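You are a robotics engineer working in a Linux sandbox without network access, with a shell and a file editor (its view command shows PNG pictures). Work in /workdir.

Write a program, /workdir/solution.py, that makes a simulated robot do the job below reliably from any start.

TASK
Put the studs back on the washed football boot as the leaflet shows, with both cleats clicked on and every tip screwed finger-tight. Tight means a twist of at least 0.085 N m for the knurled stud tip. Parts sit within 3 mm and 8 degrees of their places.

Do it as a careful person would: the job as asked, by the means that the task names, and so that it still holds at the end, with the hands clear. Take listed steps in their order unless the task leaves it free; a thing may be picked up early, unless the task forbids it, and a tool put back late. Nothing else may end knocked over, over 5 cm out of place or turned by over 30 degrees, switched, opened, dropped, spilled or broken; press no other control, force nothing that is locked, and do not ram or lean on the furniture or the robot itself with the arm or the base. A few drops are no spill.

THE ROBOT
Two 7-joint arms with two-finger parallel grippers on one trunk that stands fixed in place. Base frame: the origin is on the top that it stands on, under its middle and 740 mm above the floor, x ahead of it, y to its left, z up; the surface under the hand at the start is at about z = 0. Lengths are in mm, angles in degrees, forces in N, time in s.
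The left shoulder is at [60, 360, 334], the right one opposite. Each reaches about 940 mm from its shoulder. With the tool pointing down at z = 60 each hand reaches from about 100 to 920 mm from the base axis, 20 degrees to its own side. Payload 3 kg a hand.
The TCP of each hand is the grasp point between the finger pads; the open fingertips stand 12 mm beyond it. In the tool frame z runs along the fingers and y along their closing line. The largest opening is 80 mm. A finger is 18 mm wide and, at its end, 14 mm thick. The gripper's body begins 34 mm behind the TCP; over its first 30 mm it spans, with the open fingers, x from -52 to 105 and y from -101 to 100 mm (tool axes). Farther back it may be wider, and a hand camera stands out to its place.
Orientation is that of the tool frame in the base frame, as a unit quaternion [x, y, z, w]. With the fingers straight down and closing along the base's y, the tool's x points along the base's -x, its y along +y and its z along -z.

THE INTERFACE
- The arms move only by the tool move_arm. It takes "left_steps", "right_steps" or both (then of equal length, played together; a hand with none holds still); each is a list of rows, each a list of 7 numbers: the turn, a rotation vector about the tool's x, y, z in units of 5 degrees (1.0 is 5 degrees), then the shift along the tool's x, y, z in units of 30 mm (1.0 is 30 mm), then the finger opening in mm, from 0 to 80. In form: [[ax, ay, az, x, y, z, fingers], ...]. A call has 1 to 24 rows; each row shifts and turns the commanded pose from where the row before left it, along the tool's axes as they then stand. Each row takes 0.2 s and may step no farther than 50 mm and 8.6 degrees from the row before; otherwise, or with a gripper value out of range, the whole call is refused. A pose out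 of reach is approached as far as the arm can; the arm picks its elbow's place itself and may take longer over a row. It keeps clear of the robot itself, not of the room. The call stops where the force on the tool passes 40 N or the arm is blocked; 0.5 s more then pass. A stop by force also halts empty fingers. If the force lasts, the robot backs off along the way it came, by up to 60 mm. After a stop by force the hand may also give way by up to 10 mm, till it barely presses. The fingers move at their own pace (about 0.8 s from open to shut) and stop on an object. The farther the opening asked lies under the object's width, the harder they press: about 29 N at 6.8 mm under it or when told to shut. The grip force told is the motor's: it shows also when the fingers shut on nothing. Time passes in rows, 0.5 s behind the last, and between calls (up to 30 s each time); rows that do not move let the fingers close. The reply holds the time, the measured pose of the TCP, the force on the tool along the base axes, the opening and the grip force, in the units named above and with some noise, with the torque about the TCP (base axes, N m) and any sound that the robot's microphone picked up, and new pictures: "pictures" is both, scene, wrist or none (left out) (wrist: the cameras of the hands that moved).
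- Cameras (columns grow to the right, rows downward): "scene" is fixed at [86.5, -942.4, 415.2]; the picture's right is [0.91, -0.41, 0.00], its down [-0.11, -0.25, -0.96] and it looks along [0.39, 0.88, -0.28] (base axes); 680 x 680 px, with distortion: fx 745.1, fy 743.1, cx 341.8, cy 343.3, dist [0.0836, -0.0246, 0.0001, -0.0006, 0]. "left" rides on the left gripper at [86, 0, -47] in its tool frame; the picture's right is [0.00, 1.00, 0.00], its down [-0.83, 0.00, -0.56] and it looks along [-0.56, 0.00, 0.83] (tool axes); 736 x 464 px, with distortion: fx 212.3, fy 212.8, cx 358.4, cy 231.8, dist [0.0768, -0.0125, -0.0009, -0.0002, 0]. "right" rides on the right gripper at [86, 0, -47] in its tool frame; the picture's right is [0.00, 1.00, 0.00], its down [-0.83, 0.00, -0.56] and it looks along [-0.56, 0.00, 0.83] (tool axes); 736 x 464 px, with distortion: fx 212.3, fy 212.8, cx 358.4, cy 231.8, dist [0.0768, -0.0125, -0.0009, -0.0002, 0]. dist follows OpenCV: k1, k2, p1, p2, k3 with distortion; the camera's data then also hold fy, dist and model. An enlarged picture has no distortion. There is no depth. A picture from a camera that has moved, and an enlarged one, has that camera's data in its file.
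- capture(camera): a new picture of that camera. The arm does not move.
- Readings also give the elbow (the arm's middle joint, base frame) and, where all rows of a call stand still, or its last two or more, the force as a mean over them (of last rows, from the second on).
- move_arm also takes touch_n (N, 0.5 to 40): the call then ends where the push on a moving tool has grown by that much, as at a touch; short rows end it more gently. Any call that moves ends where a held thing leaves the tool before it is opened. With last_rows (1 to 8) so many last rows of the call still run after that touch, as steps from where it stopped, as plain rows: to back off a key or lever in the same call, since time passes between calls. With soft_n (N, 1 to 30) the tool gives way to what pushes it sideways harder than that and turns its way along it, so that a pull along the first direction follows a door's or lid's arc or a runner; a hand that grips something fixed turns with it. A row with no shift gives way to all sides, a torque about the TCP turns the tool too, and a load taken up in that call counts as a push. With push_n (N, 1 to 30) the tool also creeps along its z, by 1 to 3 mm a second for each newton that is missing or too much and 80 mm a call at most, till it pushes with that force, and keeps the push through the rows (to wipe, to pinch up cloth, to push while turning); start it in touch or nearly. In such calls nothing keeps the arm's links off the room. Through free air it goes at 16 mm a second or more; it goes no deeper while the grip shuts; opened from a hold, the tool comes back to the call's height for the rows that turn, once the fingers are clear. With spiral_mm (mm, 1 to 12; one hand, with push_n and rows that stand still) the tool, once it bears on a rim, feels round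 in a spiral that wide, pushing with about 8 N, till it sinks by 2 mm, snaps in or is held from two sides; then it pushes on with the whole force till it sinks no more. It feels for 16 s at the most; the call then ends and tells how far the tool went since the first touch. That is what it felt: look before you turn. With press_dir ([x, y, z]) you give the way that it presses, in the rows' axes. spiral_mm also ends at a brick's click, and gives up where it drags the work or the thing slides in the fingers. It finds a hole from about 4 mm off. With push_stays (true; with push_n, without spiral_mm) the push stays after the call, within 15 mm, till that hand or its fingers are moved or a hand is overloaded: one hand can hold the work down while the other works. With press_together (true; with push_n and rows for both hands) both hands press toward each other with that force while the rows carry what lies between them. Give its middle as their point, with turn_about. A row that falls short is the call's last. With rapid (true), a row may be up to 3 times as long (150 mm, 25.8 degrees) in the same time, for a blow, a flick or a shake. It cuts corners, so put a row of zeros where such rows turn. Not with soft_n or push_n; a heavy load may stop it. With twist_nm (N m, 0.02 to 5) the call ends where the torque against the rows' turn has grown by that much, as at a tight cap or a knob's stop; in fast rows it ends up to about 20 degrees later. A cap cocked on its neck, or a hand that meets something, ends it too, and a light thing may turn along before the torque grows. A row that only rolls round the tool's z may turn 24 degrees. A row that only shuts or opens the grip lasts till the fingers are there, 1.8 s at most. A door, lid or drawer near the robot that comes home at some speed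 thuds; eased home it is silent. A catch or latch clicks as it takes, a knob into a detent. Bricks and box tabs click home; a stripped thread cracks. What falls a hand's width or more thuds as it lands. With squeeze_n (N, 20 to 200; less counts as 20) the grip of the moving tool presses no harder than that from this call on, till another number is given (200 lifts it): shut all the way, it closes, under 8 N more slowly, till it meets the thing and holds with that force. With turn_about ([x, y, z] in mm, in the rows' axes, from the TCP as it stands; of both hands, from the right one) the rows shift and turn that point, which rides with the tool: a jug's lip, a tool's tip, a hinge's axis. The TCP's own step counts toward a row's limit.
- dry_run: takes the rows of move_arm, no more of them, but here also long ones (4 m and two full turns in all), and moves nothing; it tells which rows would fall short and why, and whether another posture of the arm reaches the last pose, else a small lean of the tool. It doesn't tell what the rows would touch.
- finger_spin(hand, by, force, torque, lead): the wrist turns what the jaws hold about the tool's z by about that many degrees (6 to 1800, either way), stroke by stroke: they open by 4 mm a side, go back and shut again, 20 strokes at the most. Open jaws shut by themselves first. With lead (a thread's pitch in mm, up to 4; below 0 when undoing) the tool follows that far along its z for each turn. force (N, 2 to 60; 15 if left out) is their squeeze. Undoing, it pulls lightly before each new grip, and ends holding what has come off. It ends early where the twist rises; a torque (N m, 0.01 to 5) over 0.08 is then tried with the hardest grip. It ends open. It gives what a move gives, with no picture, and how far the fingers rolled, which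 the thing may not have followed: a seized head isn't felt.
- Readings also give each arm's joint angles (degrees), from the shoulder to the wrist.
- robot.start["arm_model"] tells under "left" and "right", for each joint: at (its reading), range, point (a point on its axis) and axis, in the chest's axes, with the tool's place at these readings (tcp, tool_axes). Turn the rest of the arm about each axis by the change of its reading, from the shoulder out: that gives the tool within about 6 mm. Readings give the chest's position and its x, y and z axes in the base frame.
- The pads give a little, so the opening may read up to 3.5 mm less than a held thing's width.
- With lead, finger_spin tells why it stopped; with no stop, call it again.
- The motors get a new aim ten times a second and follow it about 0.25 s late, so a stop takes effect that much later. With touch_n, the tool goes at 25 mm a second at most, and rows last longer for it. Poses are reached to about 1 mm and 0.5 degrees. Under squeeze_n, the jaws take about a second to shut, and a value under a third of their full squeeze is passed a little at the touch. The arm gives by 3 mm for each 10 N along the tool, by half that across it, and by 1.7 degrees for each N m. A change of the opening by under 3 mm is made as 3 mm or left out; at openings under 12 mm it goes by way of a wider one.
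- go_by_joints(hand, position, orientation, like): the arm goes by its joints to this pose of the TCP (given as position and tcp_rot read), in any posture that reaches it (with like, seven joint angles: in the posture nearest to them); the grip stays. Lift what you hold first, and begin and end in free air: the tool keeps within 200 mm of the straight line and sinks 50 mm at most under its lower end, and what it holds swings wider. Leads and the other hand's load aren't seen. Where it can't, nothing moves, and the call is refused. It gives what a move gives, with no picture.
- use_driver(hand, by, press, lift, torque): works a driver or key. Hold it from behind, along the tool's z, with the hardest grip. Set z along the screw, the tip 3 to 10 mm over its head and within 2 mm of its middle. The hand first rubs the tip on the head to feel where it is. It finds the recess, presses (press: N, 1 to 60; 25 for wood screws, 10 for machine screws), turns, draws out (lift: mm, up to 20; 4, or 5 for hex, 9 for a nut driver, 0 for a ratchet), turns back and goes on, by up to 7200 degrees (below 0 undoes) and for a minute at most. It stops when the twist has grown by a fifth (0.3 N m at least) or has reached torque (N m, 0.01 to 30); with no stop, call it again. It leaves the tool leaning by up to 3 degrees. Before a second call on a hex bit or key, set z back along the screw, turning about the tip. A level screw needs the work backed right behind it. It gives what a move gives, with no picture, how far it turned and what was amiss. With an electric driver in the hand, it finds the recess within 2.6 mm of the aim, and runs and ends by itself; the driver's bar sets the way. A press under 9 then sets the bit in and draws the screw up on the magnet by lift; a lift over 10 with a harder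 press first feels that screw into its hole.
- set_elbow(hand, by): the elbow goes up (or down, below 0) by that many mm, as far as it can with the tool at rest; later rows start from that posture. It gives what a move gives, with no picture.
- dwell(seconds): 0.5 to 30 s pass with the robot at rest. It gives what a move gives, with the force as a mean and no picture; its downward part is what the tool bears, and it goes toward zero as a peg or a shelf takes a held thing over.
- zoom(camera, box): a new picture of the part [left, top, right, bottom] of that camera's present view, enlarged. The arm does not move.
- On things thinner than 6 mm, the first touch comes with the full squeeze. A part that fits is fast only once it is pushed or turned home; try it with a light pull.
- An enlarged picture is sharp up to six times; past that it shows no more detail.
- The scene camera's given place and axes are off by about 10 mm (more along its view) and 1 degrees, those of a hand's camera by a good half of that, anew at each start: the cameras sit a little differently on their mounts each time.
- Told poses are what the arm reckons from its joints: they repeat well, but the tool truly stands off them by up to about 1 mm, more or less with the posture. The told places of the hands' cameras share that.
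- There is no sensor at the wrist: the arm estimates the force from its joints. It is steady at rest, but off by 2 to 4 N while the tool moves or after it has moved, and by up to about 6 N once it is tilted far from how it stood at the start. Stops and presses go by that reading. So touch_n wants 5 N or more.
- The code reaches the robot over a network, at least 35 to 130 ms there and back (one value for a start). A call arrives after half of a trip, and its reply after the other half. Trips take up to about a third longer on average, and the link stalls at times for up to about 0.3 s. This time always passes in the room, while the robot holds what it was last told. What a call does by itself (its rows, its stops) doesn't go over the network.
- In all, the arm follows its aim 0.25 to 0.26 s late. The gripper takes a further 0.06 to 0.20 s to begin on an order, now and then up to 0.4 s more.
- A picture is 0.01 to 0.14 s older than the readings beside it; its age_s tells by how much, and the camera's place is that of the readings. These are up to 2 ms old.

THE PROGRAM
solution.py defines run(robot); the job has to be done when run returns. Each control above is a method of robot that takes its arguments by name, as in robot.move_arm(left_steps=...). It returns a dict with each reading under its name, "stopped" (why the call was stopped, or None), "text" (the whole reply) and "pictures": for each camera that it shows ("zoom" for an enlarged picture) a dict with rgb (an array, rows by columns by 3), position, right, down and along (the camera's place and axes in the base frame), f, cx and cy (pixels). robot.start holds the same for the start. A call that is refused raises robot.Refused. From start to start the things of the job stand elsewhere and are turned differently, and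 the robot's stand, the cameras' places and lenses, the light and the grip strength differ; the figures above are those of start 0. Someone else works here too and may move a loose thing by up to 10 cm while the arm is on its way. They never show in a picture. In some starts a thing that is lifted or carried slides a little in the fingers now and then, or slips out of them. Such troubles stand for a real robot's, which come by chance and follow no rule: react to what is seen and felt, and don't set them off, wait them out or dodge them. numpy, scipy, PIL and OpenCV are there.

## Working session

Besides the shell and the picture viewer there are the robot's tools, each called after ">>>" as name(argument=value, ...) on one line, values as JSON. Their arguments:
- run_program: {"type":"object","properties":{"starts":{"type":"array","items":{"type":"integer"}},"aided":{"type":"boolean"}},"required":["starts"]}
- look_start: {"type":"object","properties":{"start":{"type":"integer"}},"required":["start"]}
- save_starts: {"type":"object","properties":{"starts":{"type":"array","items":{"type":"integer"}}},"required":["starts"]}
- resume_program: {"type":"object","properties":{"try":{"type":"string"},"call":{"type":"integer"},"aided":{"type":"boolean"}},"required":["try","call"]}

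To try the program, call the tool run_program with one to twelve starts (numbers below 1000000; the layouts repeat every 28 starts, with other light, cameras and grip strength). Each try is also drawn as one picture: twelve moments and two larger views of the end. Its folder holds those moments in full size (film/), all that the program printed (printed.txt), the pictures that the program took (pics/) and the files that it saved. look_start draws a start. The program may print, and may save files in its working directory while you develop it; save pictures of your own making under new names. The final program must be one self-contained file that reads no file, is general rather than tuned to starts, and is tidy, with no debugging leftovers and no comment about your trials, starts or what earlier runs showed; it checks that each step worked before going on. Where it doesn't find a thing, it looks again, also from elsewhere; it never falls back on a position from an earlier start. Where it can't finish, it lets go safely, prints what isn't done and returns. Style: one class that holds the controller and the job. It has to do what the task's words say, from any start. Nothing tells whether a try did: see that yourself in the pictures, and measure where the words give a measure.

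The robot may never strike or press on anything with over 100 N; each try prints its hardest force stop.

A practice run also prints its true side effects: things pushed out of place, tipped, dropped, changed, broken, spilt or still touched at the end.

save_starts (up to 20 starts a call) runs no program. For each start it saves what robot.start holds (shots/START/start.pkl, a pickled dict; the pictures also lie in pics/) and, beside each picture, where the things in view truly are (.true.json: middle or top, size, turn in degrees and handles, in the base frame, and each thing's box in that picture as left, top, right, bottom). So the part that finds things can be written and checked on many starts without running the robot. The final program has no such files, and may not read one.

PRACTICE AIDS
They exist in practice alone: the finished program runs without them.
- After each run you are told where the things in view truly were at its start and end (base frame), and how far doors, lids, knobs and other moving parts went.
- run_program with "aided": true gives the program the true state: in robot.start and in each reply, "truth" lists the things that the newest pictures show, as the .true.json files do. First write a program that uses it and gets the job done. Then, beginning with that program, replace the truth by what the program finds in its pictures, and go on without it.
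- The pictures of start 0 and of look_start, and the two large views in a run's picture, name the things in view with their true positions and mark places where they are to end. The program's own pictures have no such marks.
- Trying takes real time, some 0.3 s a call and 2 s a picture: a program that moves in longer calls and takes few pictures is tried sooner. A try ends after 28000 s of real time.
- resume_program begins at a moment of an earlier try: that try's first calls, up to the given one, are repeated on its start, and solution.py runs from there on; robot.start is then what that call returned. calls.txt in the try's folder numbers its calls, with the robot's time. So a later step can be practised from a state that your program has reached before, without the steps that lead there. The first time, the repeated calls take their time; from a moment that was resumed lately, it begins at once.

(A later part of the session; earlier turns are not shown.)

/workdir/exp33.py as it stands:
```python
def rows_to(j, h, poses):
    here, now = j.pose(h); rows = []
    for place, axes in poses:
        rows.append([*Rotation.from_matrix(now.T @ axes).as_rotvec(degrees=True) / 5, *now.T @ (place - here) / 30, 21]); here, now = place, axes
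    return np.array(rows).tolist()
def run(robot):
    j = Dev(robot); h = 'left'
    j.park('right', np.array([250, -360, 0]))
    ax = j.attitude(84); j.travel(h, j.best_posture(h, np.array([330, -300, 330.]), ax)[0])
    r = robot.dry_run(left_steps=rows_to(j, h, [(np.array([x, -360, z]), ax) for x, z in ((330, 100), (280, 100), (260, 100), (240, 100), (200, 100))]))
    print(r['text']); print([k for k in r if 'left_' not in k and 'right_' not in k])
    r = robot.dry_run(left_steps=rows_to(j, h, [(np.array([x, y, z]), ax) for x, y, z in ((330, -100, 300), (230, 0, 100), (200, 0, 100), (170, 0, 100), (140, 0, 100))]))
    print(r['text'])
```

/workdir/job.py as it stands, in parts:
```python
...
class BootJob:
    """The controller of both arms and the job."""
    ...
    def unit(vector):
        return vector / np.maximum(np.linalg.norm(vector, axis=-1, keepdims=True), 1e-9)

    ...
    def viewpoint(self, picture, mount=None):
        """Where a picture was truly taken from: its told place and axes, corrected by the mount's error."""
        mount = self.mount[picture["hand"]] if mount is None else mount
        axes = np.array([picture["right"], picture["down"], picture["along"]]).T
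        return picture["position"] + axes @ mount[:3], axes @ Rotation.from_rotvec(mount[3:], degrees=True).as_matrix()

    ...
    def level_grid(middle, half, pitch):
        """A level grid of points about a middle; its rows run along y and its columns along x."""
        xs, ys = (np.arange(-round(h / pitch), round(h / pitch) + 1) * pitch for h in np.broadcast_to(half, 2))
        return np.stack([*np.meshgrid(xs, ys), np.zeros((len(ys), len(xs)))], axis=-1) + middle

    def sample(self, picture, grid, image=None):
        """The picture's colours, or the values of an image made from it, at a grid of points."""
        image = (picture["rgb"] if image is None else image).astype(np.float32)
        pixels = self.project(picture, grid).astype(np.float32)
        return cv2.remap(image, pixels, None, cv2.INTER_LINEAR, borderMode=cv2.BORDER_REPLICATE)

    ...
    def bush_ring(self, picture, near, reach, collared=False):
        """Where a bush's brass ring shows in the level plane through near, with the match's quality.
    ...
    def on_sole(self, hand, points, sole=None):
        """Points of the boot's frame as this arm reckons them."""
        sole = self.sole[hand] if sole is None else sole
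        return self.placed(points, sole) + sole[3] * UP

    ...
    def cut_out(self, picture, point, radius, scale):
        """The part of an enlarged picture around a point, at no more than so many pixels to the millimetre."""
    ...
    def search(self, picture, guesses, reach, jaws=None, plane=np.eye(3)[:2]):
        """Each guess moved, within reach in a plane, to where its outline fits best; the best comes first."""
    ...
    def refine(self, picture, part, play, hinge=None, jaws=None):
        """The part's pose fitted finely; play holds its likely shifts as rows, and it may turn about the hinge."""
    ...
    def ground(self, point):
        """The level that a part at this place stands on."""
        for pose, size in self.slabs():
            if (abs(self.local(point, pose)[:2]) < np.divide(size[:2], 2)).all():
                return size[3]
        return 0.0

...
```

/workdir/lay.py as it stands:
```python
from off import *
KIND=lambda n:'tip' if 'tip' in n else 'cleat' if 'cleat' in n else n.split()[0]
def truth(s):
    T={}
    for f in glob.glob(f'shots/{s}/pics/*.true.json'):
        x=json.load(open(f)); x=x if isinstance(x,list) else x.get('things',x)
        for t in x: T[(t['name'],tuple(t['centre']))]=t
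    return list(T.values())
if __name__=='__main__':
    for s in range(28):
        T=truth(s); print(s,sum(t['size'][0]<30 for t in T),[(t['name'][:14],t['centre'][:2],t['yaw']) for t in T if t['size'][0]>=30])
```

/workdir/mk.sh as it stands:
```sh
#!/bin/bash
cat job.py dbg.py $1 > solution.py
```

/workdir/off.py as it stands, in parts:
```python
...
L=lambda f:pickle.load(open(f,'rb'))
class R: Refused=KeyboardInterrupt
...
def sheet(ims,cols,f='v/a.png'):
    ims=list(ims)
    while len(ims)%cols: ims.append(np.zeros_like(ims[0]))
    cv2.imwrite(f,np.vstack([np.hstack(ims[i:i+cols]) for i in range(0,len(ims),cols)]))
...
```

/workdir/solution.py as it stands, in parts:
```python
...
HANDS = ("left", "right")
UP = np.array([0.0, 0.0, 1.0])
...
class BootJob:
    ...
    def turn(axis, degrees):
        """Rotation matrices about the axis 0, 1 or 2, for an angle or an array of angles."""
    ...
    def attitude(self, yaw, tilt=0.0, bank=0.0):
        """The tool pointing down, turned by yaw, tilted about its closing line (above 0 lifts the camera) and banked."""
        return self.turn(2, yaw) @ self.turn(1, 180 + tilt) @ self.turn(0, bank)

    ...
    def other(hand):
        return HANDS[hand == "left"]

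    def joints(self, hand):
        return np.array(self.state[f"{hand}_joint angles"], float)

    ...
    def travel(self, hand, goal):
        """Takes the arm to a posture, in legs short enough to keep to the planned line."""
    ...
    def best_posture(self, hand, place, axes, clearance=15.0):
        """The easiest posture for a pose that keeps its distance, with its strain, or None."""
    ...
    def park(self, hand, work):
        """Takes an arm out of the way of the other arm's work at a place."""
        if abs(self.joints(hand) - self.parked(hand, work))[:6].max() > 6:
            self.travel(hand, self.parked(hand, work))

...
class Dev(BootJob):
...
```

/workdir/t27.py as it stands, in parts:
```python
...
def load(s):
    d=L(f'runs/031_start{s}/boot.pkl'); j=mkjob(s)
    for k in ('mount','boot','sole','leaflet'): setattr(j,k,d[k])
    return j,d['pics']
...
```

```bash
cd /workdir && python - <<'E'
import pickle
d=pickle.load(open('db.pkl','rb')); print(type(d)); e=d[0]; print({k:(v if k!='parts' else v[:2]) for k,v in e.items()})
E
cat mock.py | head -70
```

```text
<class 'dict'>
{'boot': array([290., -50.,   0.]), 'leaflet': array([ 544.81761405, -295.38767467,    7.09597918]), 'boards': {'block': array([ 379., -274., -105.]), 'peg board': array([254., 222., -89.])}, 'seen_boards': {}, 'parts': [{'name': 'orange stud collar', 'centre': [228.0, 296.0, 21.0], 'size': [18.0, 17.0, 10.0], 'yaw': -89.0, 'tilt': 0, 'foot_top_z': [16.0, 26.0]}, {'name': 'orange stud collar', 'centre': [229.0, 246.0, 21.0], 'size': [18.0, 17.0, 10.0], 'yaw': -89.0, 'tilt': 0, 'foot_top_z': [16.0, 26.0]}], 'seen': None, 'T': [{'name': 'orange stud collar', 'centre': [228.0, 296.0, 21.0], 'size': [18.0, 17.0, 10.0], 'yaw': -89.0, 'tilt': 0, 'foot_top_z': [16.0, 26.0]}, {'name':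 'orange stud collar', 'centre': [229.0, 246.0, 21.0], 'size': [18.0, 17.0, 10.0], 'yaw': -89.0, 'tilt': 0, 'foot_top_z': [16.0, 26.0]}, {'name': 'white stud collar', 'centre': [230.0, 197.0, 20.0], 'size': [18.0, 17.0, 7.0], 'yaw': -89.0, 'tilt': 0, 'foot_top_z': [16.0, 23.0]}, {'name': 'white stud collar', 'centre': [231.0, 147.0, 20.0], 'size': [18.0, 17.0, 7.0], 'yaw': -89.0, 'tilt': 0, 'foot_top_z': [16.0, 23.0]}, {'name': 'white stud collar', 'centre': [278.0, 298.0, 20.0], 'size': [18.0, 17.0, 7.0], 'yaw': -89.0, 'tilt': 0, 'foot_top_z': [16.0, 23.0]}, {'name': 'white stud collar', 'centre': [279.0, 248.0, 20.0], 'size': [18.0, 17.0, 7.0], 'yaw': -89.0, 'tilt': 0, 'foot_top_z': [16.0, 23.0]}, {'name': 'blue cleat', 'centre': [423.0, 10.0, 7.0], 'size': [14.0, 14.0, 14.0], 'yaw': -38.0, 'tilt': 0, 'foot_top_z': [0.0, 14.0]}, {'name': 'blue cleat', 'centre': [212.0, 94.0, 7.0], 'size': [14.0, 14.0, 14.0], 'yaw': 157.0, 'tilt': 0, 'foot_top_z': [0.0, 14.0]}, {'name': 'knurled stud tip', 'centre': [442.0, -40.0, 8.0], 'size': [14.0, 14.0, 16.0], 'yaw': 111.0, 'tilt': 0, 'foot_top_z': [0.0, 17.0]}, {'name': 'knurled stud tip', 'centre': [209.0, -88.0, 8.0], 'size': [14.0, 14.0, 16.0], 'yaw': 74.0, 'tilt': 0, 'foot_top_z': [0.0, 17.0]}, {'name': 'knurled stud tip', 'centre': [293.0, -284.0, 8.0], 'size': [14.0, 14.0, 16.0], 'yaw': -156.0, 'tilt': 180, 'foot_top_z': [0.0, 17.0]}, {'name': 'knurled stud tip', 'centre': [364.0, 63.0, 8.0], 'size': [14.0, 14.0, 16.0], 'yaw': -22.0, 'tilt': 0, 'foot_top_z': [0.0, 17.0]}, {'name': 'knurled stud tip', 'centre': [230.0, -172.0, 8.0], 'size': [14.0, 14.0, 16.0], 'yaw': 124.0, 'tilt': 0, 'foot_top_z': [0.0, 17.0]}, {'name': 'knurled stud tip', 'centre': [250.0, -392.0, 8.0], 'size': [14.0, 14.0, 16.0], 'yaw': 78.0, 'tilt': 0, 'foot_top_z':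 [0.0, 17.0]}, {'name': 'boot leaflet', 'centre': [644.0, -278.0, 133.0], 'size': [420.0, 193.0, 265.0], 'yaw': -85.0, 'tilt': 0, 'foot_top_z': [0.0, 265.0]}, {'name': 'football boot', 'centre': [290.0, -50.0, 96.0], 'size': [258.0, 95.0, 110.0], 'yaw': -90.0, 'tilt': 0, 'foot_top_z': [41.0, 152.0]}, {'name': 'drilled block', 'centre': [379.0, -274.0, 9.0], 'size': [150.0, 100.0, 18.0], 'yaw': -105.0, 'tilt': 0, 'foot_top_z': [0.0, 18.0]}, {'name': 'peg board', 'centre': [254.0, 222.0, 10.0], 'size': [200.0, 100.0, 20.0], 'yaw': -89.0, 'tilt': 0, 'foot_top_z': [0.0, 20.0]}], 'sole': None}
import sys,os
os.environ['OMP_NUM_THREADS']=os.environ['OPENBLAS_NUM_THREADS']='1'
from off import *
from lay import KIND
DB=L('db.pkl')
class Mock(BootJob):
    def __init__(s,n,verbose=False):
        r=R(); r.start=L(f'shots/{n}/start.pkl'); super().__init__(r); d=DB[n]; s.verbose=verbose
        s.state=dict(r.start); s.boot=d['boot'].copy(); s.leaflet=d['leaflet']; s.boards=dict(d['boards']); s.sole={h:np.r_[s.boot,0] for h in HANDS}
        s.world=[]; s.notes=[]; s.picks=0; s.legs=0
        for t in d['parts']:
            tilt=min((0,51,90,135,180),key=lambda a:abs(a-t['tilt'])); h=HEAD.get((n,tilt),t['yaw'])
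            p=s.resting(KIND(t['name']),np.array(t['centre']),s.turn(2,h)@s.turn(1,tilt)@UP)
            s.world.append({**p,'merit':1.5})
        s.survey([]); s.grip=dict.fromkeys(HANDS)
        for h in HANDS: s.setq(h,PARKED.copy())
    def setq(s,h,q):
        _,_,tcp,axes=s.links(h,q); s.state.update({f'{h}_joint angles':q.copy(),f'{h}_position':tcp[0],f'{h}_tcp_rot':Rotation.from_matrix(axes[6][0]).as_quat()})
    def get_bearings(s,h): pass
    def survey(s,spots):
        s.loose=[{**s.resting(p['kind'],p['at'],UP),'merit':1.5} for p in s.world]
    def call(s,control,**kw):
        s.state['stopped']=None; s.state['text']=''
        if control=='go_by_joints': s.setq(kw['hand'],np.array(kw['like'])); s.legs+=1
        elif control=='finger_spin': s.state['stopped']='rose to the torque'
        elif control=='move_arm':
            h=[h for h in HANDS if f'{h}_steps' in kw][0]; p,a=s.pose(h); poses=[]
            for row in kw[f'{h}_steps']:
                p=p+a@row[3:6]*30; a=a@Rotation.from_rotvec(np.array(row[:3])*5,degrees=True).as_matrix(); poses.append((p,a))
            if all(not any(r[:2]) and not any(r[3:5]) and r[2] for r in kw[f'{h}_steps']):
                q=s.joints(h); q[6]+=MIRROR[h][6]*5*sum(r[2] for r in kw[f'{h}_steps']); s.setq(h,q)
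            else:
                c=s.follow(h,s.joints(h),poses)
                if len(c)<=len(poses):
                    o=s.postures(h,p,a,0)
                    if not len(o): raise RuntimeError('unreachable')
                    q=o[np.linalg.norm(o-s.joints(h),axis=1).argmin()]
                    if abs(q-s.joints(h)).max()>45: s.notes.append(f'jump{abs(q-s.joints(h)).max():.0f}')
                    s.setq(h,q)
                else: s.setq(h,c[-1])
            if row[6]==0 and s.grip[h] is None:
                near=[w for w in s.world if np.linalg.norm(w['at']-p)<20]
                if near: s.world=[w for w in s.world if w is not near[0]]; s.grip[h]=s.in_tool(near[0],p,a); s.picks+=1
            if row[6]>0 and s.grip[h] is not None:
                w=s.in_room(s.grip[h],p,a); s.grip[h]=None
                if w['at'][2]<100:
                    rests=min(SHAPES[w['kind']]['tilts'],key=lambda t:abs(t-s.tilt_of(w)))
                    s.world.append(s.resting(w['kind'],w['at'],s.turn(2,np.degrees(np.arctan2(*w['axis'][1::-1])))@s.turn(1,rests)@UP))
            s.state[f'{h}_width']=row[6] or (SHAPES[s.grip[h]['kind']]['width'] if s.grip[h] else 12.6)
        return s.state
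    def examine(s,h,part):
        s.loose=[k for k in s.loose if k is not part]
        w=[w for w in s.world if np.linalg.norm(w['at']-part['at'])<12]
        if w: s.loose.append({**w[0],'merit':2.}); return s.loose[-1]
    def check_grip(s,h): s.held[h]={**s.grip[h],'fit':.6}; return s.held[h]
    def sight_seat(s,h,seat): return s.on_sole(h,seat)
    def wriggle(s,*a): pass
    def press(s,*a): s.snapped=True
    def excess(s,*a): return 0
    def pick(s,plan):
        p=plan['part']
        if plan['grip'][1:].any(): s.notes.append(f"{p['kind'][0]}{(p['at']-s.boot)[:2].round().astype(int)}{'/%d'%s.tilt_of(p) if s.tilt_of(p) else ''}:{plan['hand'][0]}{plan['grip'][1]:.0f}{'b%d'%plan['grip'][2] if plan['grip'][2] else ''}{'c%.0f'%plan['cost'] if plan['cost']>ROOMY else ''}")
        return super().pick(plan)
    def choose(s,kind,hands):
        plan=s.plan_fetch([p for p in s.loose if p['kind']==kind],hands)
        if not plan: raise RuntimeError(f'NOPLAN {kind} {hands} '+' '.join(f"{(p['at']-s.boot)[:2].round()}/{s.tilt_of(p)}" for p in s.loose if p['kind']==kind))
        return plan
    def route(s,h,goal):
        t=time.process_time(); r=super().route(h,goal); t=time.process_time()-t
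        if t>3 or len(r)>3: s.notes.append(f'R{len(r)}/{t:.0f}s')
```

```bash
cd /workdir && cat exp32.py > exp34.py && sed -i 's/^def run(robot):/def accuracy(robot):/' exp34.py && sed -n '1,5p' exp33.py >> exp34.py && cat >> exp34.py <<'E'
def probes(robot, n):
    j = Dev(robot); d = pickle.load(open('/workdir/db.pkl', 'rb'))[n]; j.boot, j.leaflet = d['boot'], d['leaflet']
    h = HANDS[n]; o = j.other(h); dice = np.random.default_rng(n); out = []; t0 = time.time()
    for k in range(75):
        name = ('own', 'oth', 'mast')[k // 25]
        c = {'own': j.shoulder[h], 'oth': j.shoulder[o], 'mast': np.zeros(3)}[name] * [1, 1, 0]
        for _ in range(60):
            phi = dice.uniform(-60, 60) if name == 'mast' else -np.sign(c[1]) * dice.uniform(-20, 75)
            ax = j.attitude(dice.uniform(0, 360), dice.choice([0, 0, dice.uniform(-30, 55)]))
            post = j.best_posture(h, c + j.turn(2, phi) @ [310, 0, 300], ax)
            if post and post[1] < 2.5: break
        else: continue
        try: j.park(o, c + j.turn(2, phi) @ [200, 0, 0]); j.travel(h, post[0])
        except Trouble: continue
        for z in (20, 45, 90, 190):
            for dphi in (-15, 15):
                u = j.turn(2, phi + dphi) @ [1, 0, 0]
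                poses = [(c + r * u + z * UP, ax) for r in np.linspace(310, 90, 23)]
                r = robot.dry_run(**{f'{h}_steps': rows_to(j, h, poses)})
                out.append(dict(hand=h, name=name, poses=poses, text=r['text'], joints=j.joints(h), other=j.joints(o)))
    pickle.dump(out, open('probes.pkl', 'wb')); print(len(out))
def run(robot):
    for n in (0, 1):
        if np.allclose(pickle.load(open(f'/workdir/shots/{n}/start.pkl', 'rb'))['right_position'], robot.start['right_position'], atol=.3): return probes(robot, n)
    accuracy(robot)
E
./mk.sh exp34.py; python -c "import ast;ast.parse(open('solution.py').read())"; python - <<'E'
import pickle
for s in (0,1): print(pickle.load(open(f'/workdir/shots/{s}/start.pkl','rb'))['right_position'])
for s in (28,33,39,46,48,50): print(pickle.load(open(f'/workdir/runs/033_start{s}/start.pkl','rb'))['right_position'])
E
```

```text
[638.0, -166.2, 413.2]
[483.3, 43.6, 414.2]
[561.3, -231.1, 416.1]
[658.9, -200.5, 373.1]
[506.9, -326.4, 460.1]
[511.4, -106.4, 377.2]
[624.6, -284.6, 415.0]
[554.5, -134.8, 408.6]
```

>>> run_program(starts=[0,1,28,33,39,46,48,50], aided=true)

```text
start 0: the program ran to its end; ended at 412 s after 759 calls; force stops 0; side effects: none; picture: runs/038_start0/film.png
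truly, at the start (base frame, mm): orange stud collar middle [228.0, 296.0, 21.0], turned -89.0 degrees; orange stud collar middle [229.0, 246.0, 21.0], turned -89.0 degrees; white stud collar middle [230.0, 197.0, 20.0], turned -89.0 degrees; white stud collar middle [231.0, 147.0, 20.0], turned -89.0 degrees; white stud collar middle [278.0, 298.0, 20.0], turned -89.0 degrees; white stud collar middle [279.0, 248.0, 20.0], turned -89.0 degrees; blue cleat middle [423.0, 10.0, 7.0], turned -38.0 degrees; blue cleat middle [212.0, 94.0, 7.0], turned 157.0 degrees; knurled stud tip middle [442.0, -40.0, 8.0], turned 111.0 degrees; knurled stud tip middle [209.0, -88.0, 8.0], turned 74.0 degrees; knurled stud tip middle [293.0, -284.0, 8.0], turned -156.0 degrees; knurled stud tip middle [364.0, 63.0, 8.0], turned -22.0 degrees; knurled stud tip middle [230.0, -172.0, 8.0], turned 124.0 degrees; knurled stud tip middle [250.0, -392.0, 8.0], turned 78.0 degrees; boot leaflet middle [644.0, -278.0, 133.0], turned -85.0 degrees
truly, at the end (base frame, mm): orange stud collar middle [228.0, 296.0, 21.0], turned -89.0 degrees; orange stud collar middle [229.0, 246.0, 21.0], turned -89.0 degrees; white stud collar middle [230.0, 197.0, 20.0], turned -89.0 degrees; white stud collar middle [231.0, 147.0, 20.0], turned -89.0 degrees; white stud collar middle [278.0, 298.0, 20.0], turned -89.0 degrees; white stud collar middle [279.0, 248.0, 20.0], turned -89.0 degrees; blue cleat middle [423.0, 10.0, 7.0], turned -38.0 degrees; blue cleat middle [212.0, 94.0, 7.0], turned 157.0 degrees; knurled stud tip middle [442.0, -40.0, 8.0], turned 111.0 degrees; knurled stud tip middle [209.0, -88.0, 8.0], turned 74.0 degrees; knurled stud tip middle [293.0, -284.0, 8.0], turned -156.0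 degrees; knurled stud tip middle [364.0, 63.0, 8.0], turned -22.0 degrees; knurled stud tip middle [230.0, -172.0, 8.0], turned 124.0 degrees; knurled stud tip middle [250.0, -392.0, 8.0], turned 78.0 degrees; football boot middle [290.0, -50.0, 96.0], turned -90.0 degrees; peg board middle [254.0, 222.0, 10.0], turned -89.0 degrees
600

start 1: the program ran to its end; ended at 424 s after 785 calls; force stops 0; side effects: none; picture: runs/038_start1/film.png
truly, at the start (base frame, mm): orange stud collar middle [375.0, 419.0, 21.0], turned -114.0 degrees; orange stud collar middle [354.0, 373.0, 21.0], turned -114.0 degrees; white stud collar middle [334.0, 327.0, 20.0], turned -114.0 degrees; white stud collar middle [313.0, 282.0, 20.0], turned -114.0 degrees; white stud collar middle [421.0, 398.0, 20.0], turned -114.0 degrees; white stud collar middle [400.0, 353.0, 20.0], turned -114.0 degrees; blue cleat middle [157.0, 209.0, 7.0], turned -35.0 degrees; knurled stud tip middle [149.0, -261.0, 8.0], turned 63.0 degrees; knurled stud tip middle [168.0, 82.0, 8.0], turned -78.0 degrees; knurled stud tip middle [176.0, -315.0, 8.0], turned 58.0 degrees; knurled stud tip middle [154.0, -167.0, 8.0], turned 121.0 degrees; knurled stud tip middle [358.0, -307.0, 8.0], turned 95.0 degrees; knurled stud tip middle [191.0, -189.0, 8.0], turned -7.0 degrees; boot leaflet middle [532.0, -119.0, 133.0], turned -74.0 degrees; football boot middle [240.0, 50.0, 96.0], turned -90.0 degrees
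truly, at the end (base frame, mm): orange stud collar middle [375.0, 419.0, 21.0], turned -114.0 degrees; orange stud collar middle [354.0, 373.0, 21.0], turned -114.0 degrees; white stud collar middle [334.0, 327.0, 20.0], turned -114.0 degrees; white stud collar middle [313.0, 282.0, 20.0], turned -114.0 degrees; white stud collar middle [421.0, 398.0, 20.0], turned -114.0 degrees; white stud collar middle [400.0, 353.0, 20.0], turned -114.0 degrees; blue cleat middle [157.0, 209.0, 7.0], turned -35.0 degrees; blue cleat middle [186.0, 419.0, 7.0], turned -42.0 degrees; knurled stud tip middle [149.0, -261.0, 8.0], turned 63.0 degrees; knurled stud tip middle [168.0, 82.0, 8.0], turned -78.0 degrees; knurled stud tip middle [176.0, -315.0, 8.0], turned 58.0 degrees; knurled stud tip middle [154.0, -167.0, 8.0], turned 121.0 degrees; knurled stud tip middle [358.0, -307.0, 8.0], turned 95.0 degrees; knurled stud tip middle [191.0, -189.0, 8.0], turned -7.0 degrees; football boot middle [240.0, 50.0, 96.0], turned -90.0 degrees; peg board middle [367.0, 340.0, 10.0], turned -114.0 degrees
600

start 28: the program ran to its end; ended at 480 s after 415 calls; force stops 0; side effects: none; picture: runs/038_start28/film.png
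truly, at the start (base frame, mm): orange stud collar middle [228.0, 296.0, 21.0], turned -89.0 degrees; orange stud collar middle [229.0, 246.0, 21.0], turned -89.0 degrees; white stud collar middle [230.0, 197.0, 20.0], turned -89.0 degrees; white stud collar middle [231.0, 147.0, 20.0], turned -89.0 degrees; white stud collar middle [278.0, 298.0, 20.0], turned -89.0 degrees; white stud collar middle [279.0, 248.0, 20.0], turned -89.0 degrees; blue cleat middle [423.0, 10.0, 7.0], turned -38.0 degrees; blue cleat middle [212.0, 94.0, 7.0], turned 157.0 degrees; knurled stud tip middle [442.0, -40.0, 8.0], turned 111.0 degrees; knurled stud tip middle [209.0, -88.0, 8.0], turned 74.0 degrees; knurled stud tip middle [293.0, -284.0, 8.0], turned -156.0 degrees; knurled stud tip middle [364.0, 63.0, 8.0], turned -22.0 degrees; knurled stud tip middle [230.0, -172.0, 8.0], turned 124.0 degrees; knurled stud tip middle [250.0, -392.0, 8.0], turned 78.0 degrees; boot leaflet middle [644.0, -278.0, 133.0], turned -85.0 degrees; football boot middle [290.0, -50.0, 96.0], turned -90.0 degrees
truly, at the end (base frame, mm): orange stud collar middle [228.0, 296.0, 21.0], turned -88.0 degrees; white stud collar middle [230.0, 196.0, 20.0], turned -88.0 degrees; white stud collar middle [162.0, -10.0, 4.0], turned -37.0 degrees; white stud collar middle [278.0, 298.0, 20.0], turned -88.0 degrees; white stud collar middle [279.0, 248.0, 20.0], turned -88.0 degrees; blue cleat middle [440.0, 192.0, 7.0], turned -6.0 degrees; blue cleat middle [212.0, 94.0, 7.0], turned 157.0 degrees; knurled stud tip middle [480.0, 72.0, 8.0], turned 84.0 degrees; knurled stud tip middle [209.0, -88.0, 8.0], turned 74.0 degrees; knurled stud tip middle [293.0, -284.0, 8.0], turned -156.0 degrees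; knurled stud tip middle [364.0, 63.0, 8.0], turned -22.0 degrees; knurled stud tip middle [230.0, -172.0, 8.0], turned 124.0 degrees; knurled stud tip middle [250.0, -392.0, 8.0], turned 78.0 degrees; football boot middle [290.0, -50.0, 96.0], turned -90.0 degrees; peg board middle [255.0, 222.0, 10.0], turned -88.0 degrees; drilled block middle [379.0, -274.0, 9.0], turned -105.0 degrees
6 7

start 33: the program ran to its end; ended at 189 s after 165 calls; force stops 0; side effects: none; picture: runs/038_start33/film.png
truly, at the start (base frame, mm): orange stud collar middle [329.0, 247.0, 21.0], turned -74.0 degrees; orange stud collar middle [343.0, 198.0, 21.0], turned -74.0 degrees; white stud collar middle [356.0, 150.0, 20.0], turned -74.0 degrees; white stud collar middle [370.0, 102.0, 20.0], turned -74.0 degrees; white stud collar middle [378.0, 260.0, 20.0], turned -74.0 degrees; white stud collar middle [391.0, 212.0, 20.0], turned -74.0 degrees; blue cleat middle [166.0, 216.0, 7.0], turned 124.0 degrees; knurled stud tip middle [365.0, -183.0, 8.0], turned 125.0 degrees; knurled stud tip middle [376.0, -395.0, 8.0], turned 119.0 degrees; knurled stud tip middle [183.0, -212.0, 8.0], turned -43.0 degrees; knurled stud tip middle [153.0, -53.0, 8.0], turned -51.0 degrees; knurled stud tip middle [167.0, -105.0, 8.0], turned 71.0 degrees; knurled stud tip middle [362.0, -361.0, 8.0], turned 12.0 degrees; boot leaflet middle [589.0, -287.0, 133.0], turned -91.0 degrees; peg board middle [374.0, 181.0, 10.0], turned -74.0 degrees
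truly, at the end (base frame, mm): orange stud collar middle [329.0, 247.0, 21.0], turned -74.0 degrees; orange stud collar middle [343.0, 198.0, 21.0], turned -74.0 degrees; white stud collar middle [356.0, 150.0, 20.0], turned -74.0 degrees; white stud collar middle [370.0, 102.0, 20.0], turned -74.0 degrees; white stud collar middle [378.0, 260.0, 20.0], turned -74.0 degrees; white stud collar middle [391.0, 212.0, 20.0], turned -74.0 degrees; blue cleat middle [166.0, 216.0, 7.0], turned 124.0 degrees; blue cleat middle [307.0, -51.0, 7.0], turned -97.0 degrees; knurled stud tip middle [379.0, -260.0, 7.0], turned 105.0 degrees; knurled stud tip middle [376.0, -395.0, 8.0], turned 119.0 degrees; knurled stud tip middle [183.0, -212.0, 8.0], turned -43.0 degrees; knurled stud tip middle [153.0, -53.0, 8.0], turned -51.0 degrees; knurled stud tip middle [167.0, -105.0, 8.0], turned 71.0 degrees; knurled stud tip middle [439.0, 107.0, 19.0], turned 58.0 degrees; football boot middle [240.0, -50.0, 96.0], turned -90.0 degrees; peg board middle [374.0, 181.0, 10.0], turned -74.0 degrees
Traceback (most recent call last):
  File "solution.py", line 1562, in call
    r = super().call(control, **kw); self.ncall = getattr(self, 'ncall', 0) + 1
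  File "solution.py", line 392, in call
    raise Trouble(f"the {NAMES[held['kind']]} slipped out of the fingers")
<run_path>.Trouble: the tip slipped out of the fingers
6 2

start 39: the program ran to its end; ended at 512 s after 458 calls; force stops 0; side effects: none; picture: runs/038_start39/film.png
truly, at the start (base frame, mm): orange stud collar middle [230.0, 299.0, 21.0], turned -78.0 degrees; orange stud collar middle [241.0, 250.0, 21.0], turned -78.0 degrees; white stud collar middle [251.0, 201.0, 20.0], turned -78.0 degrees; white stud collar middle [262.0, 152.0, 20.0], turned -78.0 degrees; white stud collar middle [279.0, 310.0, 20.0], turned -78.0 degrees; white stud collar middle [289.0, 261.0, 20.0], turned -78.0 degrees; blue cleat middle [208.0, 7.0, 7.0], turned 59.0 degrees; blue cleat middle [381.0, 240.0, 7.0], turned 0.0 degrees; knurled stud tip middle [250.0, -165.0, 7.0], turned -168.0 degrees; knurled stud tip middle [225.0, -136.0, 8.0], turned -6.0 degrees; knurled stud tip middle [255.0, -385.0, 8.0], turned 110.0 degrees; knurled stud tip middle [327.0, -396.0, 8.0], turned -86.0 degrees; knurled stud tip middle [270.0, -438.0, 8.0], turned 73.0 degrees; knurled stud tip middle [400.0, -257.0, 8.0], turned 111.0 degrees; boot leaflet middle [542.0, -401.0, 133.0], turned -96.0 degrees
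truly, at the end (base frame, mm): orange stud collar middle [230.0, 299.0, 21.0], turned -78.0 degrees; orange stud collar middle [241.0, 250.0, 21.0], turned -78.0 degrees; white stud collar middle [251.0, 201.0, 20.0], turned -78.0 degrees; white stud collar middle [262.0, 152.0, 20.0], turned -78.0 degrees; white stud collar middle [561.0, 31.0, 4.0], turned 154.0 degrees; white stud collar middle [289.0, 261.0, 20.0], turned -78.0 degrees; blue cleat middle [208.0, 7.0, 7.0], turned 59.0 degrees; blue cleat middle [480.0, 70.0, 7.0], turned 31.0 degrees; knurled stud tip middle [250.0, -165.0, 7.0], turned -168.0 degrees; knurled stud tip middle [225.0, -136.0, 8.0], turned -6.0 degrees; knurled stud tip middle [481.0, -8.0, 8.0], turned 151.0 degrees; football boot middle [290.0, -50.0, 96.0], turned -90.0 degrees; peg board middle [270.0, 231.0, 10.0], turned -78.0 degrees; drilled block middle [320.0, -300.0, 9.0], turned -90.0 degrees; boot leaflet middle [542.0, -401.0, 133.0], turned -96.0 degrees
6 8

start 46: the program ran to its end; ended at 386 s after 307 calls; force stops 0; side effects: none; picture: runs/038_start46/film.png
truly, at the start (base frame, mm): orange stud collar middle [214.0, 276.0, 21.0], turned -121.0 degrees; orange stud collar middle [188.0, 233.0, 21.0], turned -121.0 degrees; white stud collar middle [162.0, 190.0, 20.0], turned -121.0 degrees; white stud collar middle [136.0, 148.0, 20.0], turned -121.0 degrees; white stud collar middle [257.0, 249.0, 20.0], turned -121.0 degrees; white stud collar middle [231.0, 207.0, 20.0], turned -121.0 degrees; blue cleat middle [437.0, 224.0, 7.0], turned -112.0 degrees; blue cleat middle [444.0, 82.0, 7.0], turned -44.0 degrees; knurled stud tip middle [352.0, -110.0, 8.0], turned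 -117.0 degrees; knurled stud tip middle [414.0, -301.0, 8.0], turned 33.0 degrees; knurled stud tip middle [352.0, -197.0, 8.0], turned 24.0 degrees; knurled stud tip middle [186.0, -174.0, 8.0], turned 99.0 degrees; knurled stud tip middle [402.0, -95.0, 8.0], turned 142.0 degrees; knurled stud tip middle [276.0, -220.0, 8.0], turned 80.0 degrees; football boot middle [290.0, -50.0, 96.0], turned -90.0 degrees; boot leaflet middle [581.0, -274.0, 133.0], turned -82.0 degrees
truly, at the end (base frame, mm): orange stud collar middle [214.0, 276.0, 21.0], turned -121.0 degrees; orange stud collar middle [188.0, 233.0, 21.0], turned -121.0 degrees; white stud collar middle [162.0, 190.0, 20.0], turned -121.0 degrees; white stud collar middle [136.0, 148.0, 20.0], turned -121.0 degrees; white stud collar middle [257.0, 249.0, 20.0], turned -121.0 degrees; white stud collar middle [231.0, 207.0, 20.0], turned -121.0 degrees; blue cleat middle [437.0, 224.0, 7.0], turned -112.0 degrees; blue cleat middle [479.0, 70.0, 7.0], turned 96.0 degrees; knurled stud tip middle [352.0, -110.0, 8.0], turned -117.0 degrees; knurled stud tip middle [352.0, -197.0, 8.0], turned 24.0 degrees; knurled stud tip middle [342.0, -161.0, 8.0], turned 121.0 degrees; knurled stud tip middle [276.0, -220.0, 8.0], turned 80.0 degrees; peg board middle [196.0, 198.0, 10.0], turned -121.0 degrees; football boot middle [290.0, -50.0, 96.0], turned -90.0 degrees; drilled block middle [223.0, -248.0, 9.0], turned -67.0 degrees
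6 4

start 48: the program ran to its end; ended at 452 s after 362 calls; force stops 0; side effects: none; picture: runs/038_start48/film.png
truly, at the start (base frame, mm): orange stud collar middle [235.0, 318.0, 21.0], turned -92.0 degrees; orange stud collar middle [233.0, 269.0, 21.0], turned -92.0 degrees; white stud collar middle [231.0, 219.0, 20.0], turned -92.0 degrees; white stud collar middle [229.0, 169.0, 20.0], turned -92.0 degrees; blue cleat middle [418.0, 4.0, 7.0], turned 131.0 degrees; blue cleat middle [222.0, 369.0, 7.0], turned -62.0 degrees; knurled stud tip middle [196.0, -160.0, 8.0], turned 149.0 degrees; knurled stud tip middle [411.0, -225.0, 7.0], turned 4.0 degrees; knurled stud tip middle [415.0, -177.0, 8.0], turned 159.0 degrees; knurled stud tip middle [423.0, 79.0, 8.0], turned 177.0 degrees; knurled stud tip middle [330.0, -326.0, 9.0], turned -103.0 degrees; knurled stud tip middle [255.0, -364.0, 8.0], turned -145.0 degrees; boot leaflet middle [637.0, -238.0, 133.0], turned -89.0 degrees
truly, at the end (base frame, mm): orange stud collar middle [235.0, 318.0, 21.0], turned -92.0 degrees; orange stud collar middle [233.0, 269.0, 21.0], turned -92.0 degrees; white stud collar middle [231.0, 219.0, 20.0], turned -92.0 degrees; white stud collar middle [439.0, 240.0, 4.0], turned -148.0 degrees; white stud collar middle [285.0, 317.0, 20.0], turned -92.0 degrees; white stud collar middle [283.0, 267.0, 20.0], turned -92.0 degrees; blue cleat middle [441.0, 2.0, 7.0], turned 112.0 degrees; blue cleat middle [222.0, 369.0, 7.0], turned -62.0 degrees; knurled stud tip middle [159.0, -39.0, 8.0], turned 158.0 degrees; knurled stud tip middle [411.0, -225.0, 7.0], turned 4.0 degrees; knurled stud tip middle [161.0, 42.0, 8.0],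 turned 31.0 degrees; knurled stud tip middle [480.0, 121.0, 8.0], turned 149.0 degrees; knurled stud tip middle [330.0, -326.0, 9.0], turned -103.0 degrees; knurled stud tip middle [255.0, -364.0, 8.0], turned -145.0 degrees; peg board middle [257.0, 243.0, 10.0], turned -92.0 degrees; football boot middle [290.0, 0.0, 96.0], turned -90.0 degrees
6 6

start 50: the program ran to its end; ended at 521 s after 458 calls; force stops 0; side effects: none; picture: runs/038_start50/film.png
truly, at the start (base frame, mm): orange stud collar middle [301.0, 327.0, 21.0], turned -81.0 degrees; orange stud collar middle [310.0, 278.0, 21.0], turned -81.0 degrees; white stud collar middle [318.0, 229.0, 20.0], turned -81.0 degrees; white stud collar middle [326.0, 179.0, 20.0], turned -81.0 degrees; white stud collar middle [351.0, 336.0, 20.0], turned -81.0 degrees; white stud collar middle [359.0, 286.0, 20.0], turned -81.0 degrees; blue cleat middle [209.0, 170.0, 7.0], turned -81.0 degrees; blue cleat middle [411.0, 120.0, 7.0], turned 103.0 degrees; knurled stud tip middle [238.0, -298.0, 8.0], turned 95.0 degrees; knurled stud tip middle [327.0, -390.0, 8.0], turned -17.0 degrees; knurled stud tip middle [399.0, -50.0, 8.0], turned 78.0 degrees; knurled stud tip middle [404.0, -309.0, 8.0], turned -24.0 degrees; knurled stud tip middle [416.0, -92.0, 8.0], turned 118.0 degrees; knurled stud tip middle [263.0, -184.0, 8.0], turned 10.0 degrees; boot leaflet middle [629.0, -248.0, 133.0], turned -99.0 degrees; football boot middle [290.0, -50.0, 96.0], turned -90.0 degrees
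truly, at the end (base frame, mm): orange stud collar middle [301.0, 327.0, 21.0], turned -81.0 degrees; orange stud collar middle [310.0, 278.0, 21.0], turned -81.0 degrees; white stud collar middle [318.0, 229.0, 20.0], turned -81.0 degrees; white stud collar middle [326.0, 179.0, 20.0], turned -81.0 degrees; white stud collar middle [162.0, 71.0, 4.0], turned 100.0 degrees; white stud collar middle [359.0, 286.0, 20.0], turned -81.0 degrees; blue cleat middle [209.0, 170.0, 7.0], turned -81.0 degrees; blue cleat middle [161.0, -88.0, 7.0], turned -89.0 degrees; knurled stud tip middle [520.0, 112.0, 8.0], turned -137.0 degrees; knurled stud tip middle [480.0, 192.0, 8.0], turned -61.0 degrees; knurled stud tip middle [160.0, -9.0, 8.0], turned -143.0 degrees; knurled stud tip middle [480.0, 32.0, 8.0], turned -177.0 degrees; knurled stud tip middle [480.0, -49.0, 8.0], turned -101.0 degrees; knurled stud tip middle [263.0, -184.0, 8.0], turned 10.0 degrees; football boot middle [290.0, -50.0, 96.0], turned -90.0 degrees; peg board middle [338.0, 257.0, 10.0], turned -81.0 degrees
6 8
```

```bash
cd /workdir && cat > t33.py <<'E'
from off import *
def load(s):
    r=R(); r.start=L(f'runs/033_start{s}/start.pkl'); j=BootJob(r)
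    for k,v in L(f'runs/033_start{s}/s00.pkl').items(): setattr(j,k,v)
    d=L(f'runs/038_start{s}/acc.pkl'); return j,d
def f4(p): return {**p,'rgb':p['rgb'].astype('f4')}
if __name__=='__main__':
  for s in (28,33,39,46,48,50):
    j,d=load(s)
    for h,seat,shots in d['seats']:
        e=[j.bush_ring(f4(p),j.on_sole(h,seat),9)[0] for p in shots]; m=(e[0]+e[2])/2
        print(s,h[0],seat[:2].astype(int),*[((x-m)@p['pose'][1])[:2].round(2) for x,p in zip(e,shots)],'vs calib',(m-j.on_sole(h,seat))[:2])
E
python t33.py
```

```text
28 l [-21  91] [-0.13  0.04] [-0.14 -0.21] [-0.13  0.04] vs calib [0.44 0.03]
28 l [28 -5] [-0.18 -0.07] [0.05 0.08] [-0.18 -0.07] vs calib [-0.33 -0.34]
28 l [-29 -50] [-0.13 -0.05] [ 0.03 -0.06] [-0.13 -0.05] vs calib [-0.6   0.04]
28 r [-21  91] [-0.27 -0.09] [0.09 0.06] [-0.27 -0.09] vs calib [0.43 0.06]
28 r [28 -5] [-0.26  0.01] [-0.24  0.13] [-0.26  0.01] vs calib [-0.02 -0.25]
28 r [-29 -50] [-0.02 -0.  ] [ 0.15 -0.08] [-0.02 -0.  ] vs calib [-0.53  0.  ]
33 l [-21  91] [-0.49  0.2 ] [-0.49  0.33] [-0.49  0.21] vs calib [-0.35  0.2 ]
33 l [28 -5] [-0.3   0.06] [-0.56  0.56] [-0.3   0.06] vs calib [-0.16  0.3 ]
33 l [-29 -50] [-0.23  0.14] [-0.25  0.23] [-0.23  0.14] vs calib [0.01 0.19]
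33 r [-21  91] [-0.09  0.12] [ 0.04 -0.18] [-0.09  0.12] vs calib [-0.51  0.01]
33 r [28 -5] [-0.11 -0.01] [-0.29  0.23] [-0.11 -0.01] vs calib [-0.07  0.12]
33 r [-29 -50] [-0.05 -0.01] [-0.34  0.13] [-0.05 -0.01] vs calib [-0.7  -0.24]
39 l [-21  91] [-0.1  -0.09] [-0.09 -0.16] [-0.1  -0.09] vs calib [-0.02 -0.13]
39 l [28 -5] [-0.19  0.  ] [-0.    0.08] [-0.19  0.01] vs calib [-0.13 -0.08]
39 l [-29 -50] [0.06 0.01] [-0.19  0.1 ] [0.06 0.01] vs calib [ 0.07 -0.01]
39 r [-21  91] [0.23 0.07] [0.38 0.42] [0.23 0.07] vs calib [0.51 0.26]
39 r [28 -5] [0.46 0.09] [0.09 0.09] [0.46 0.09] vs calib [-0.07 -0.06]
39 r [-29 -50] [0.43 0.21] [0.57 0.35] [0.43 0.2 ] vs calib [-0.12  0.42]
46 l [-21  91] [ 0.13 -0.14] [-0.17 -0.34] [ 0.13 -0.14] vs calib [0.5  0.04]
46 l [28 -5] [-0.3  0. ] [-0.12 -0.06] [-0.3  0. ] vs calib [-0.11 -0.28]
46 l [-29 -50] [-0.2  -0.18] [-0.25 -0.11] [-0.2  -0.18] vs calib [-0.42  0.06]
46 r [-21  91] [-0.05 -0.01] [-0.39  0.2 ] [-0.05 -0.01] vs calib [0.43 0.09]
46 r [28 -5] [-0.18  0.04] [-0.31 -0.08] [-0.18  0.04] vs calib [-0.24 -0.16]
46 r [-29 -50] [ 0.   -0.06] [0.56 0.26] [ 0.   -0.06] vs calib [-0.33  0.14]
48 l [-21  91] [-0.02 -0.04] [-0.09 -0.12] [-0.02 -0.04] vs calib [ 0.07 -0.15]
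48 l [28 -5] [-0.11  0.17] [-0.23 -0.03] [-0.11  0.17] vs calib [-0.09 -0.13]
48 l [-29 -50] [0.06 0.12] [ 0.04 -0.19] [0.06 0.12] vs calib [ 0.05 -0.27]
48 r [-21  91] [0.22 0.01] [0.44 0.01] [0.22 0.01] vs calib [0.12 0.19]
48 r [28 -5] [ 0.28 -0.04] [0.45 0.09] [ 0.28 -0.04] vs calib [-0.08  0.13]
48 r [-29 -50] [0.26 0.03] [0.28 0.13] [0.26 0.02] vs calib [-0.16  0.24]
50 l [-21  91] [-0.23 -0.12] [-0.2  0.2] [-0.23 -0.12] vs calib [-0.17 -0.24]
50 l [28 -5] [-0.16  0.25] [-0.16  0.24] [-0.16  0.25] vs calib [-0.23 -0.2 ]
50 l [-29 -50] [-0.09  0.16] [-0.05  0.04] [-0.09  0.16] vs calib [-0.19 -0.16]
50 r [-21  91] [-0.09  0.25] [-0.24  0.43] [-0.09  0.25] vs calib [-0.18 -0.04]
50 r [28 -5] [-0.27  0.02] [-0.08  0.3 ] [-0.27  0.02] vs calib [-0.07 -0.13]
50 r [-29 -50] [-0.2   0.11] [-0.02  0.16] [-0.2   0.11] vs calib [-0.37 -0.14]
```

```bash
cd /workdir && cat > t34.py <<'E'
from t33 import *
ims=[]
for s in (28,33,39,46,48,50):
    j,d=load(s)
    for r in d['picks']:
        p=f4(r['side']); place,axes=p['held']
        g=j.level_grid([0,14,0],(14,12),0.1); g=np.stack([g[...,0],0*g[...,0],g[...,1]],-1)@axes.T+place
        im=j.sample(p,g); im=np.clip(im/np.percentile(im,98)*255,0,255).astype('u1')[...,::-1].copy()
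        cv2.putText(im,f"{s}{r['hand'][0]}",(3,15),0,.5,(0,255,255),1); ims.append(cv2.resize(im,(210,180)))
sheet(ims,7)
E
python t34.py
```

```text
(no output)
```

View /workdir/v/a.png

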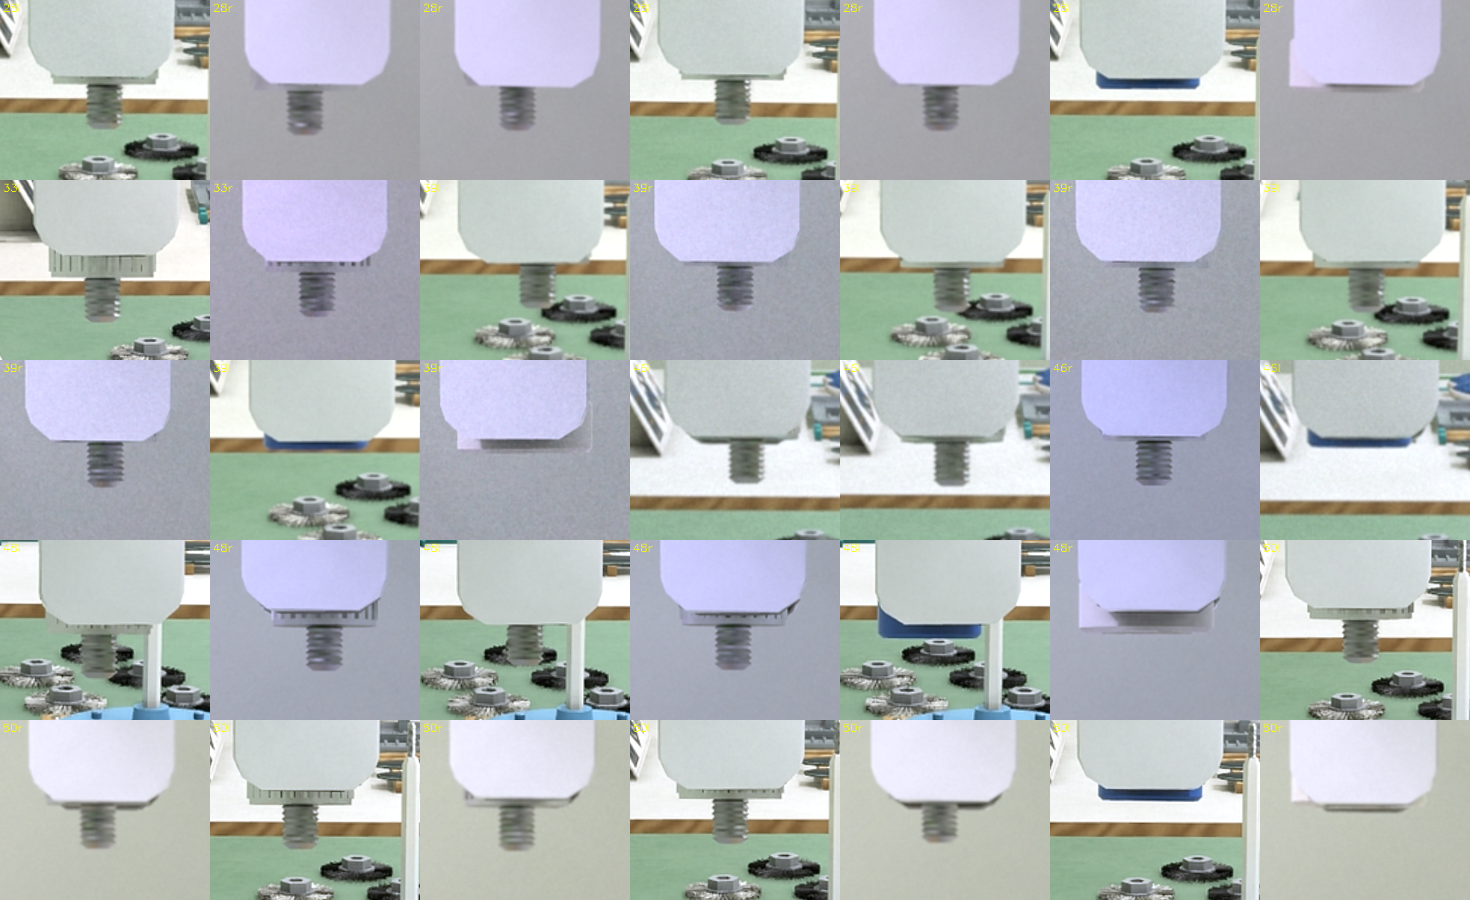

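```bash
cd /workdir && cat > t35.py <<'E'
from t33 import *
GT=iter([.6,-1.75,-1.4,.3,-.95,-.55,-1.6, -.5,.35, .9,1.15,0,1.2,-.9,1.1,-.8,1.55, 1.1,.95,0,-1, -1.8,1.35,-.55,.15,-2.4,-.95, .15,-.55,-.7,-.7,0,-.35,0,-.9])
rows=[]
for s in (28,33,39,46,48,50):
    j,d=load(s)
    for r in d['picks']:
        gt=next(GT); part=r['part']; place,axes=r['grip']['pose']; h=r['hand']
        def est(p):
            p=f4(p); g=j.search(p,[part],3)[0]; return j.refine(j.cut_out(p,part['at'],24,8),g,np.diag([3,3,.01]))['at']
        e=[est(p) for p in r['shots']]
        X=lambda a:((a-place)@axes)[0]
        tri=np.nan
        if len(e)>1:
            A=[];b=[]
            for p,x in zip(r['shots'],e):
                u=j.unit(x-j.viewpoint(p)[0]); M=np.eye(3)-np.outer(u,u); A.append(M); b.append(M@x)
            t=np.linalg.lstsq(np.vstack(A[:2]),np.hstack(b[:2]),rcond=None)[0]; tri=X(t); dz=t[2]-part['at'][2]
        opp=X((e[0]+e[2])/2) if len(e)>2 else np.nan
        touch=r['touch'][0][0][2]-12-j.ground(part['at']) if 'touch' in r else np.nan
        c=r['check']['at']; sight=c-j.lens[h]['position']; z0=r['prior']['at'][2]
        los=lambda z:c[0]+(z-c[2])*sight[0]/sight[2]
        drift=((r['open']['pose'][0]-r['above'][0])@axes)[0]; d2=((place-r['open']['pose'][0])@axes)
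        rows.append([gt,r['prior']['at'][0],X(e[0]),tri,opp,c[0],los(z0),los(z0-touch),touch])
        print(s,h[0],part['kind'][0],'gt %.1f prior %.1f near %.1f tri %.1f opp %.1f check %.1f los %.1f lostouch %.1f touch %.1f'%tuple(rows[-1]),'dz %.1f z0 %.1f drift %.1f'%(dz,z0,drift),d2.round(1),'y %.1f %.1f'%(r['prior']['at'][1],c[1]),r['w'])
R_=np.array(rows); print('zero',R_[:,0].std())
for k,n in enumerate('prior near tri opp check los lostouch'.split(),1):
    e=R_[:,k]-R_[:,0]; print(n,np.nanmean(e).round(2),np.nanstd(e).round(2),np.nanmax(abs(e)).round(2))
E
python t35.py
```

```text
Traceback (most recent call last):
  File "/workdir/t35.py", line 24, in <module>
    print(s,h[0],part['kind'][0],'gt %.1f prior %.1f near %.1f tri %.1f opp %.1f check %.1f los %.1f lostouch %.1f touch %.1f'%tuple(rows[-1]),'dz %.1f z0 %.1f drift %.1f'%(dz,z0,drift),d2.round(1),'y %.1f %.1f'%(r['prior']['at'][1],c[1]),r['w'])
                                                                                                                                                                             ^^
NameError: name 'dz' is not defined. Did you mean: 'd'?
```

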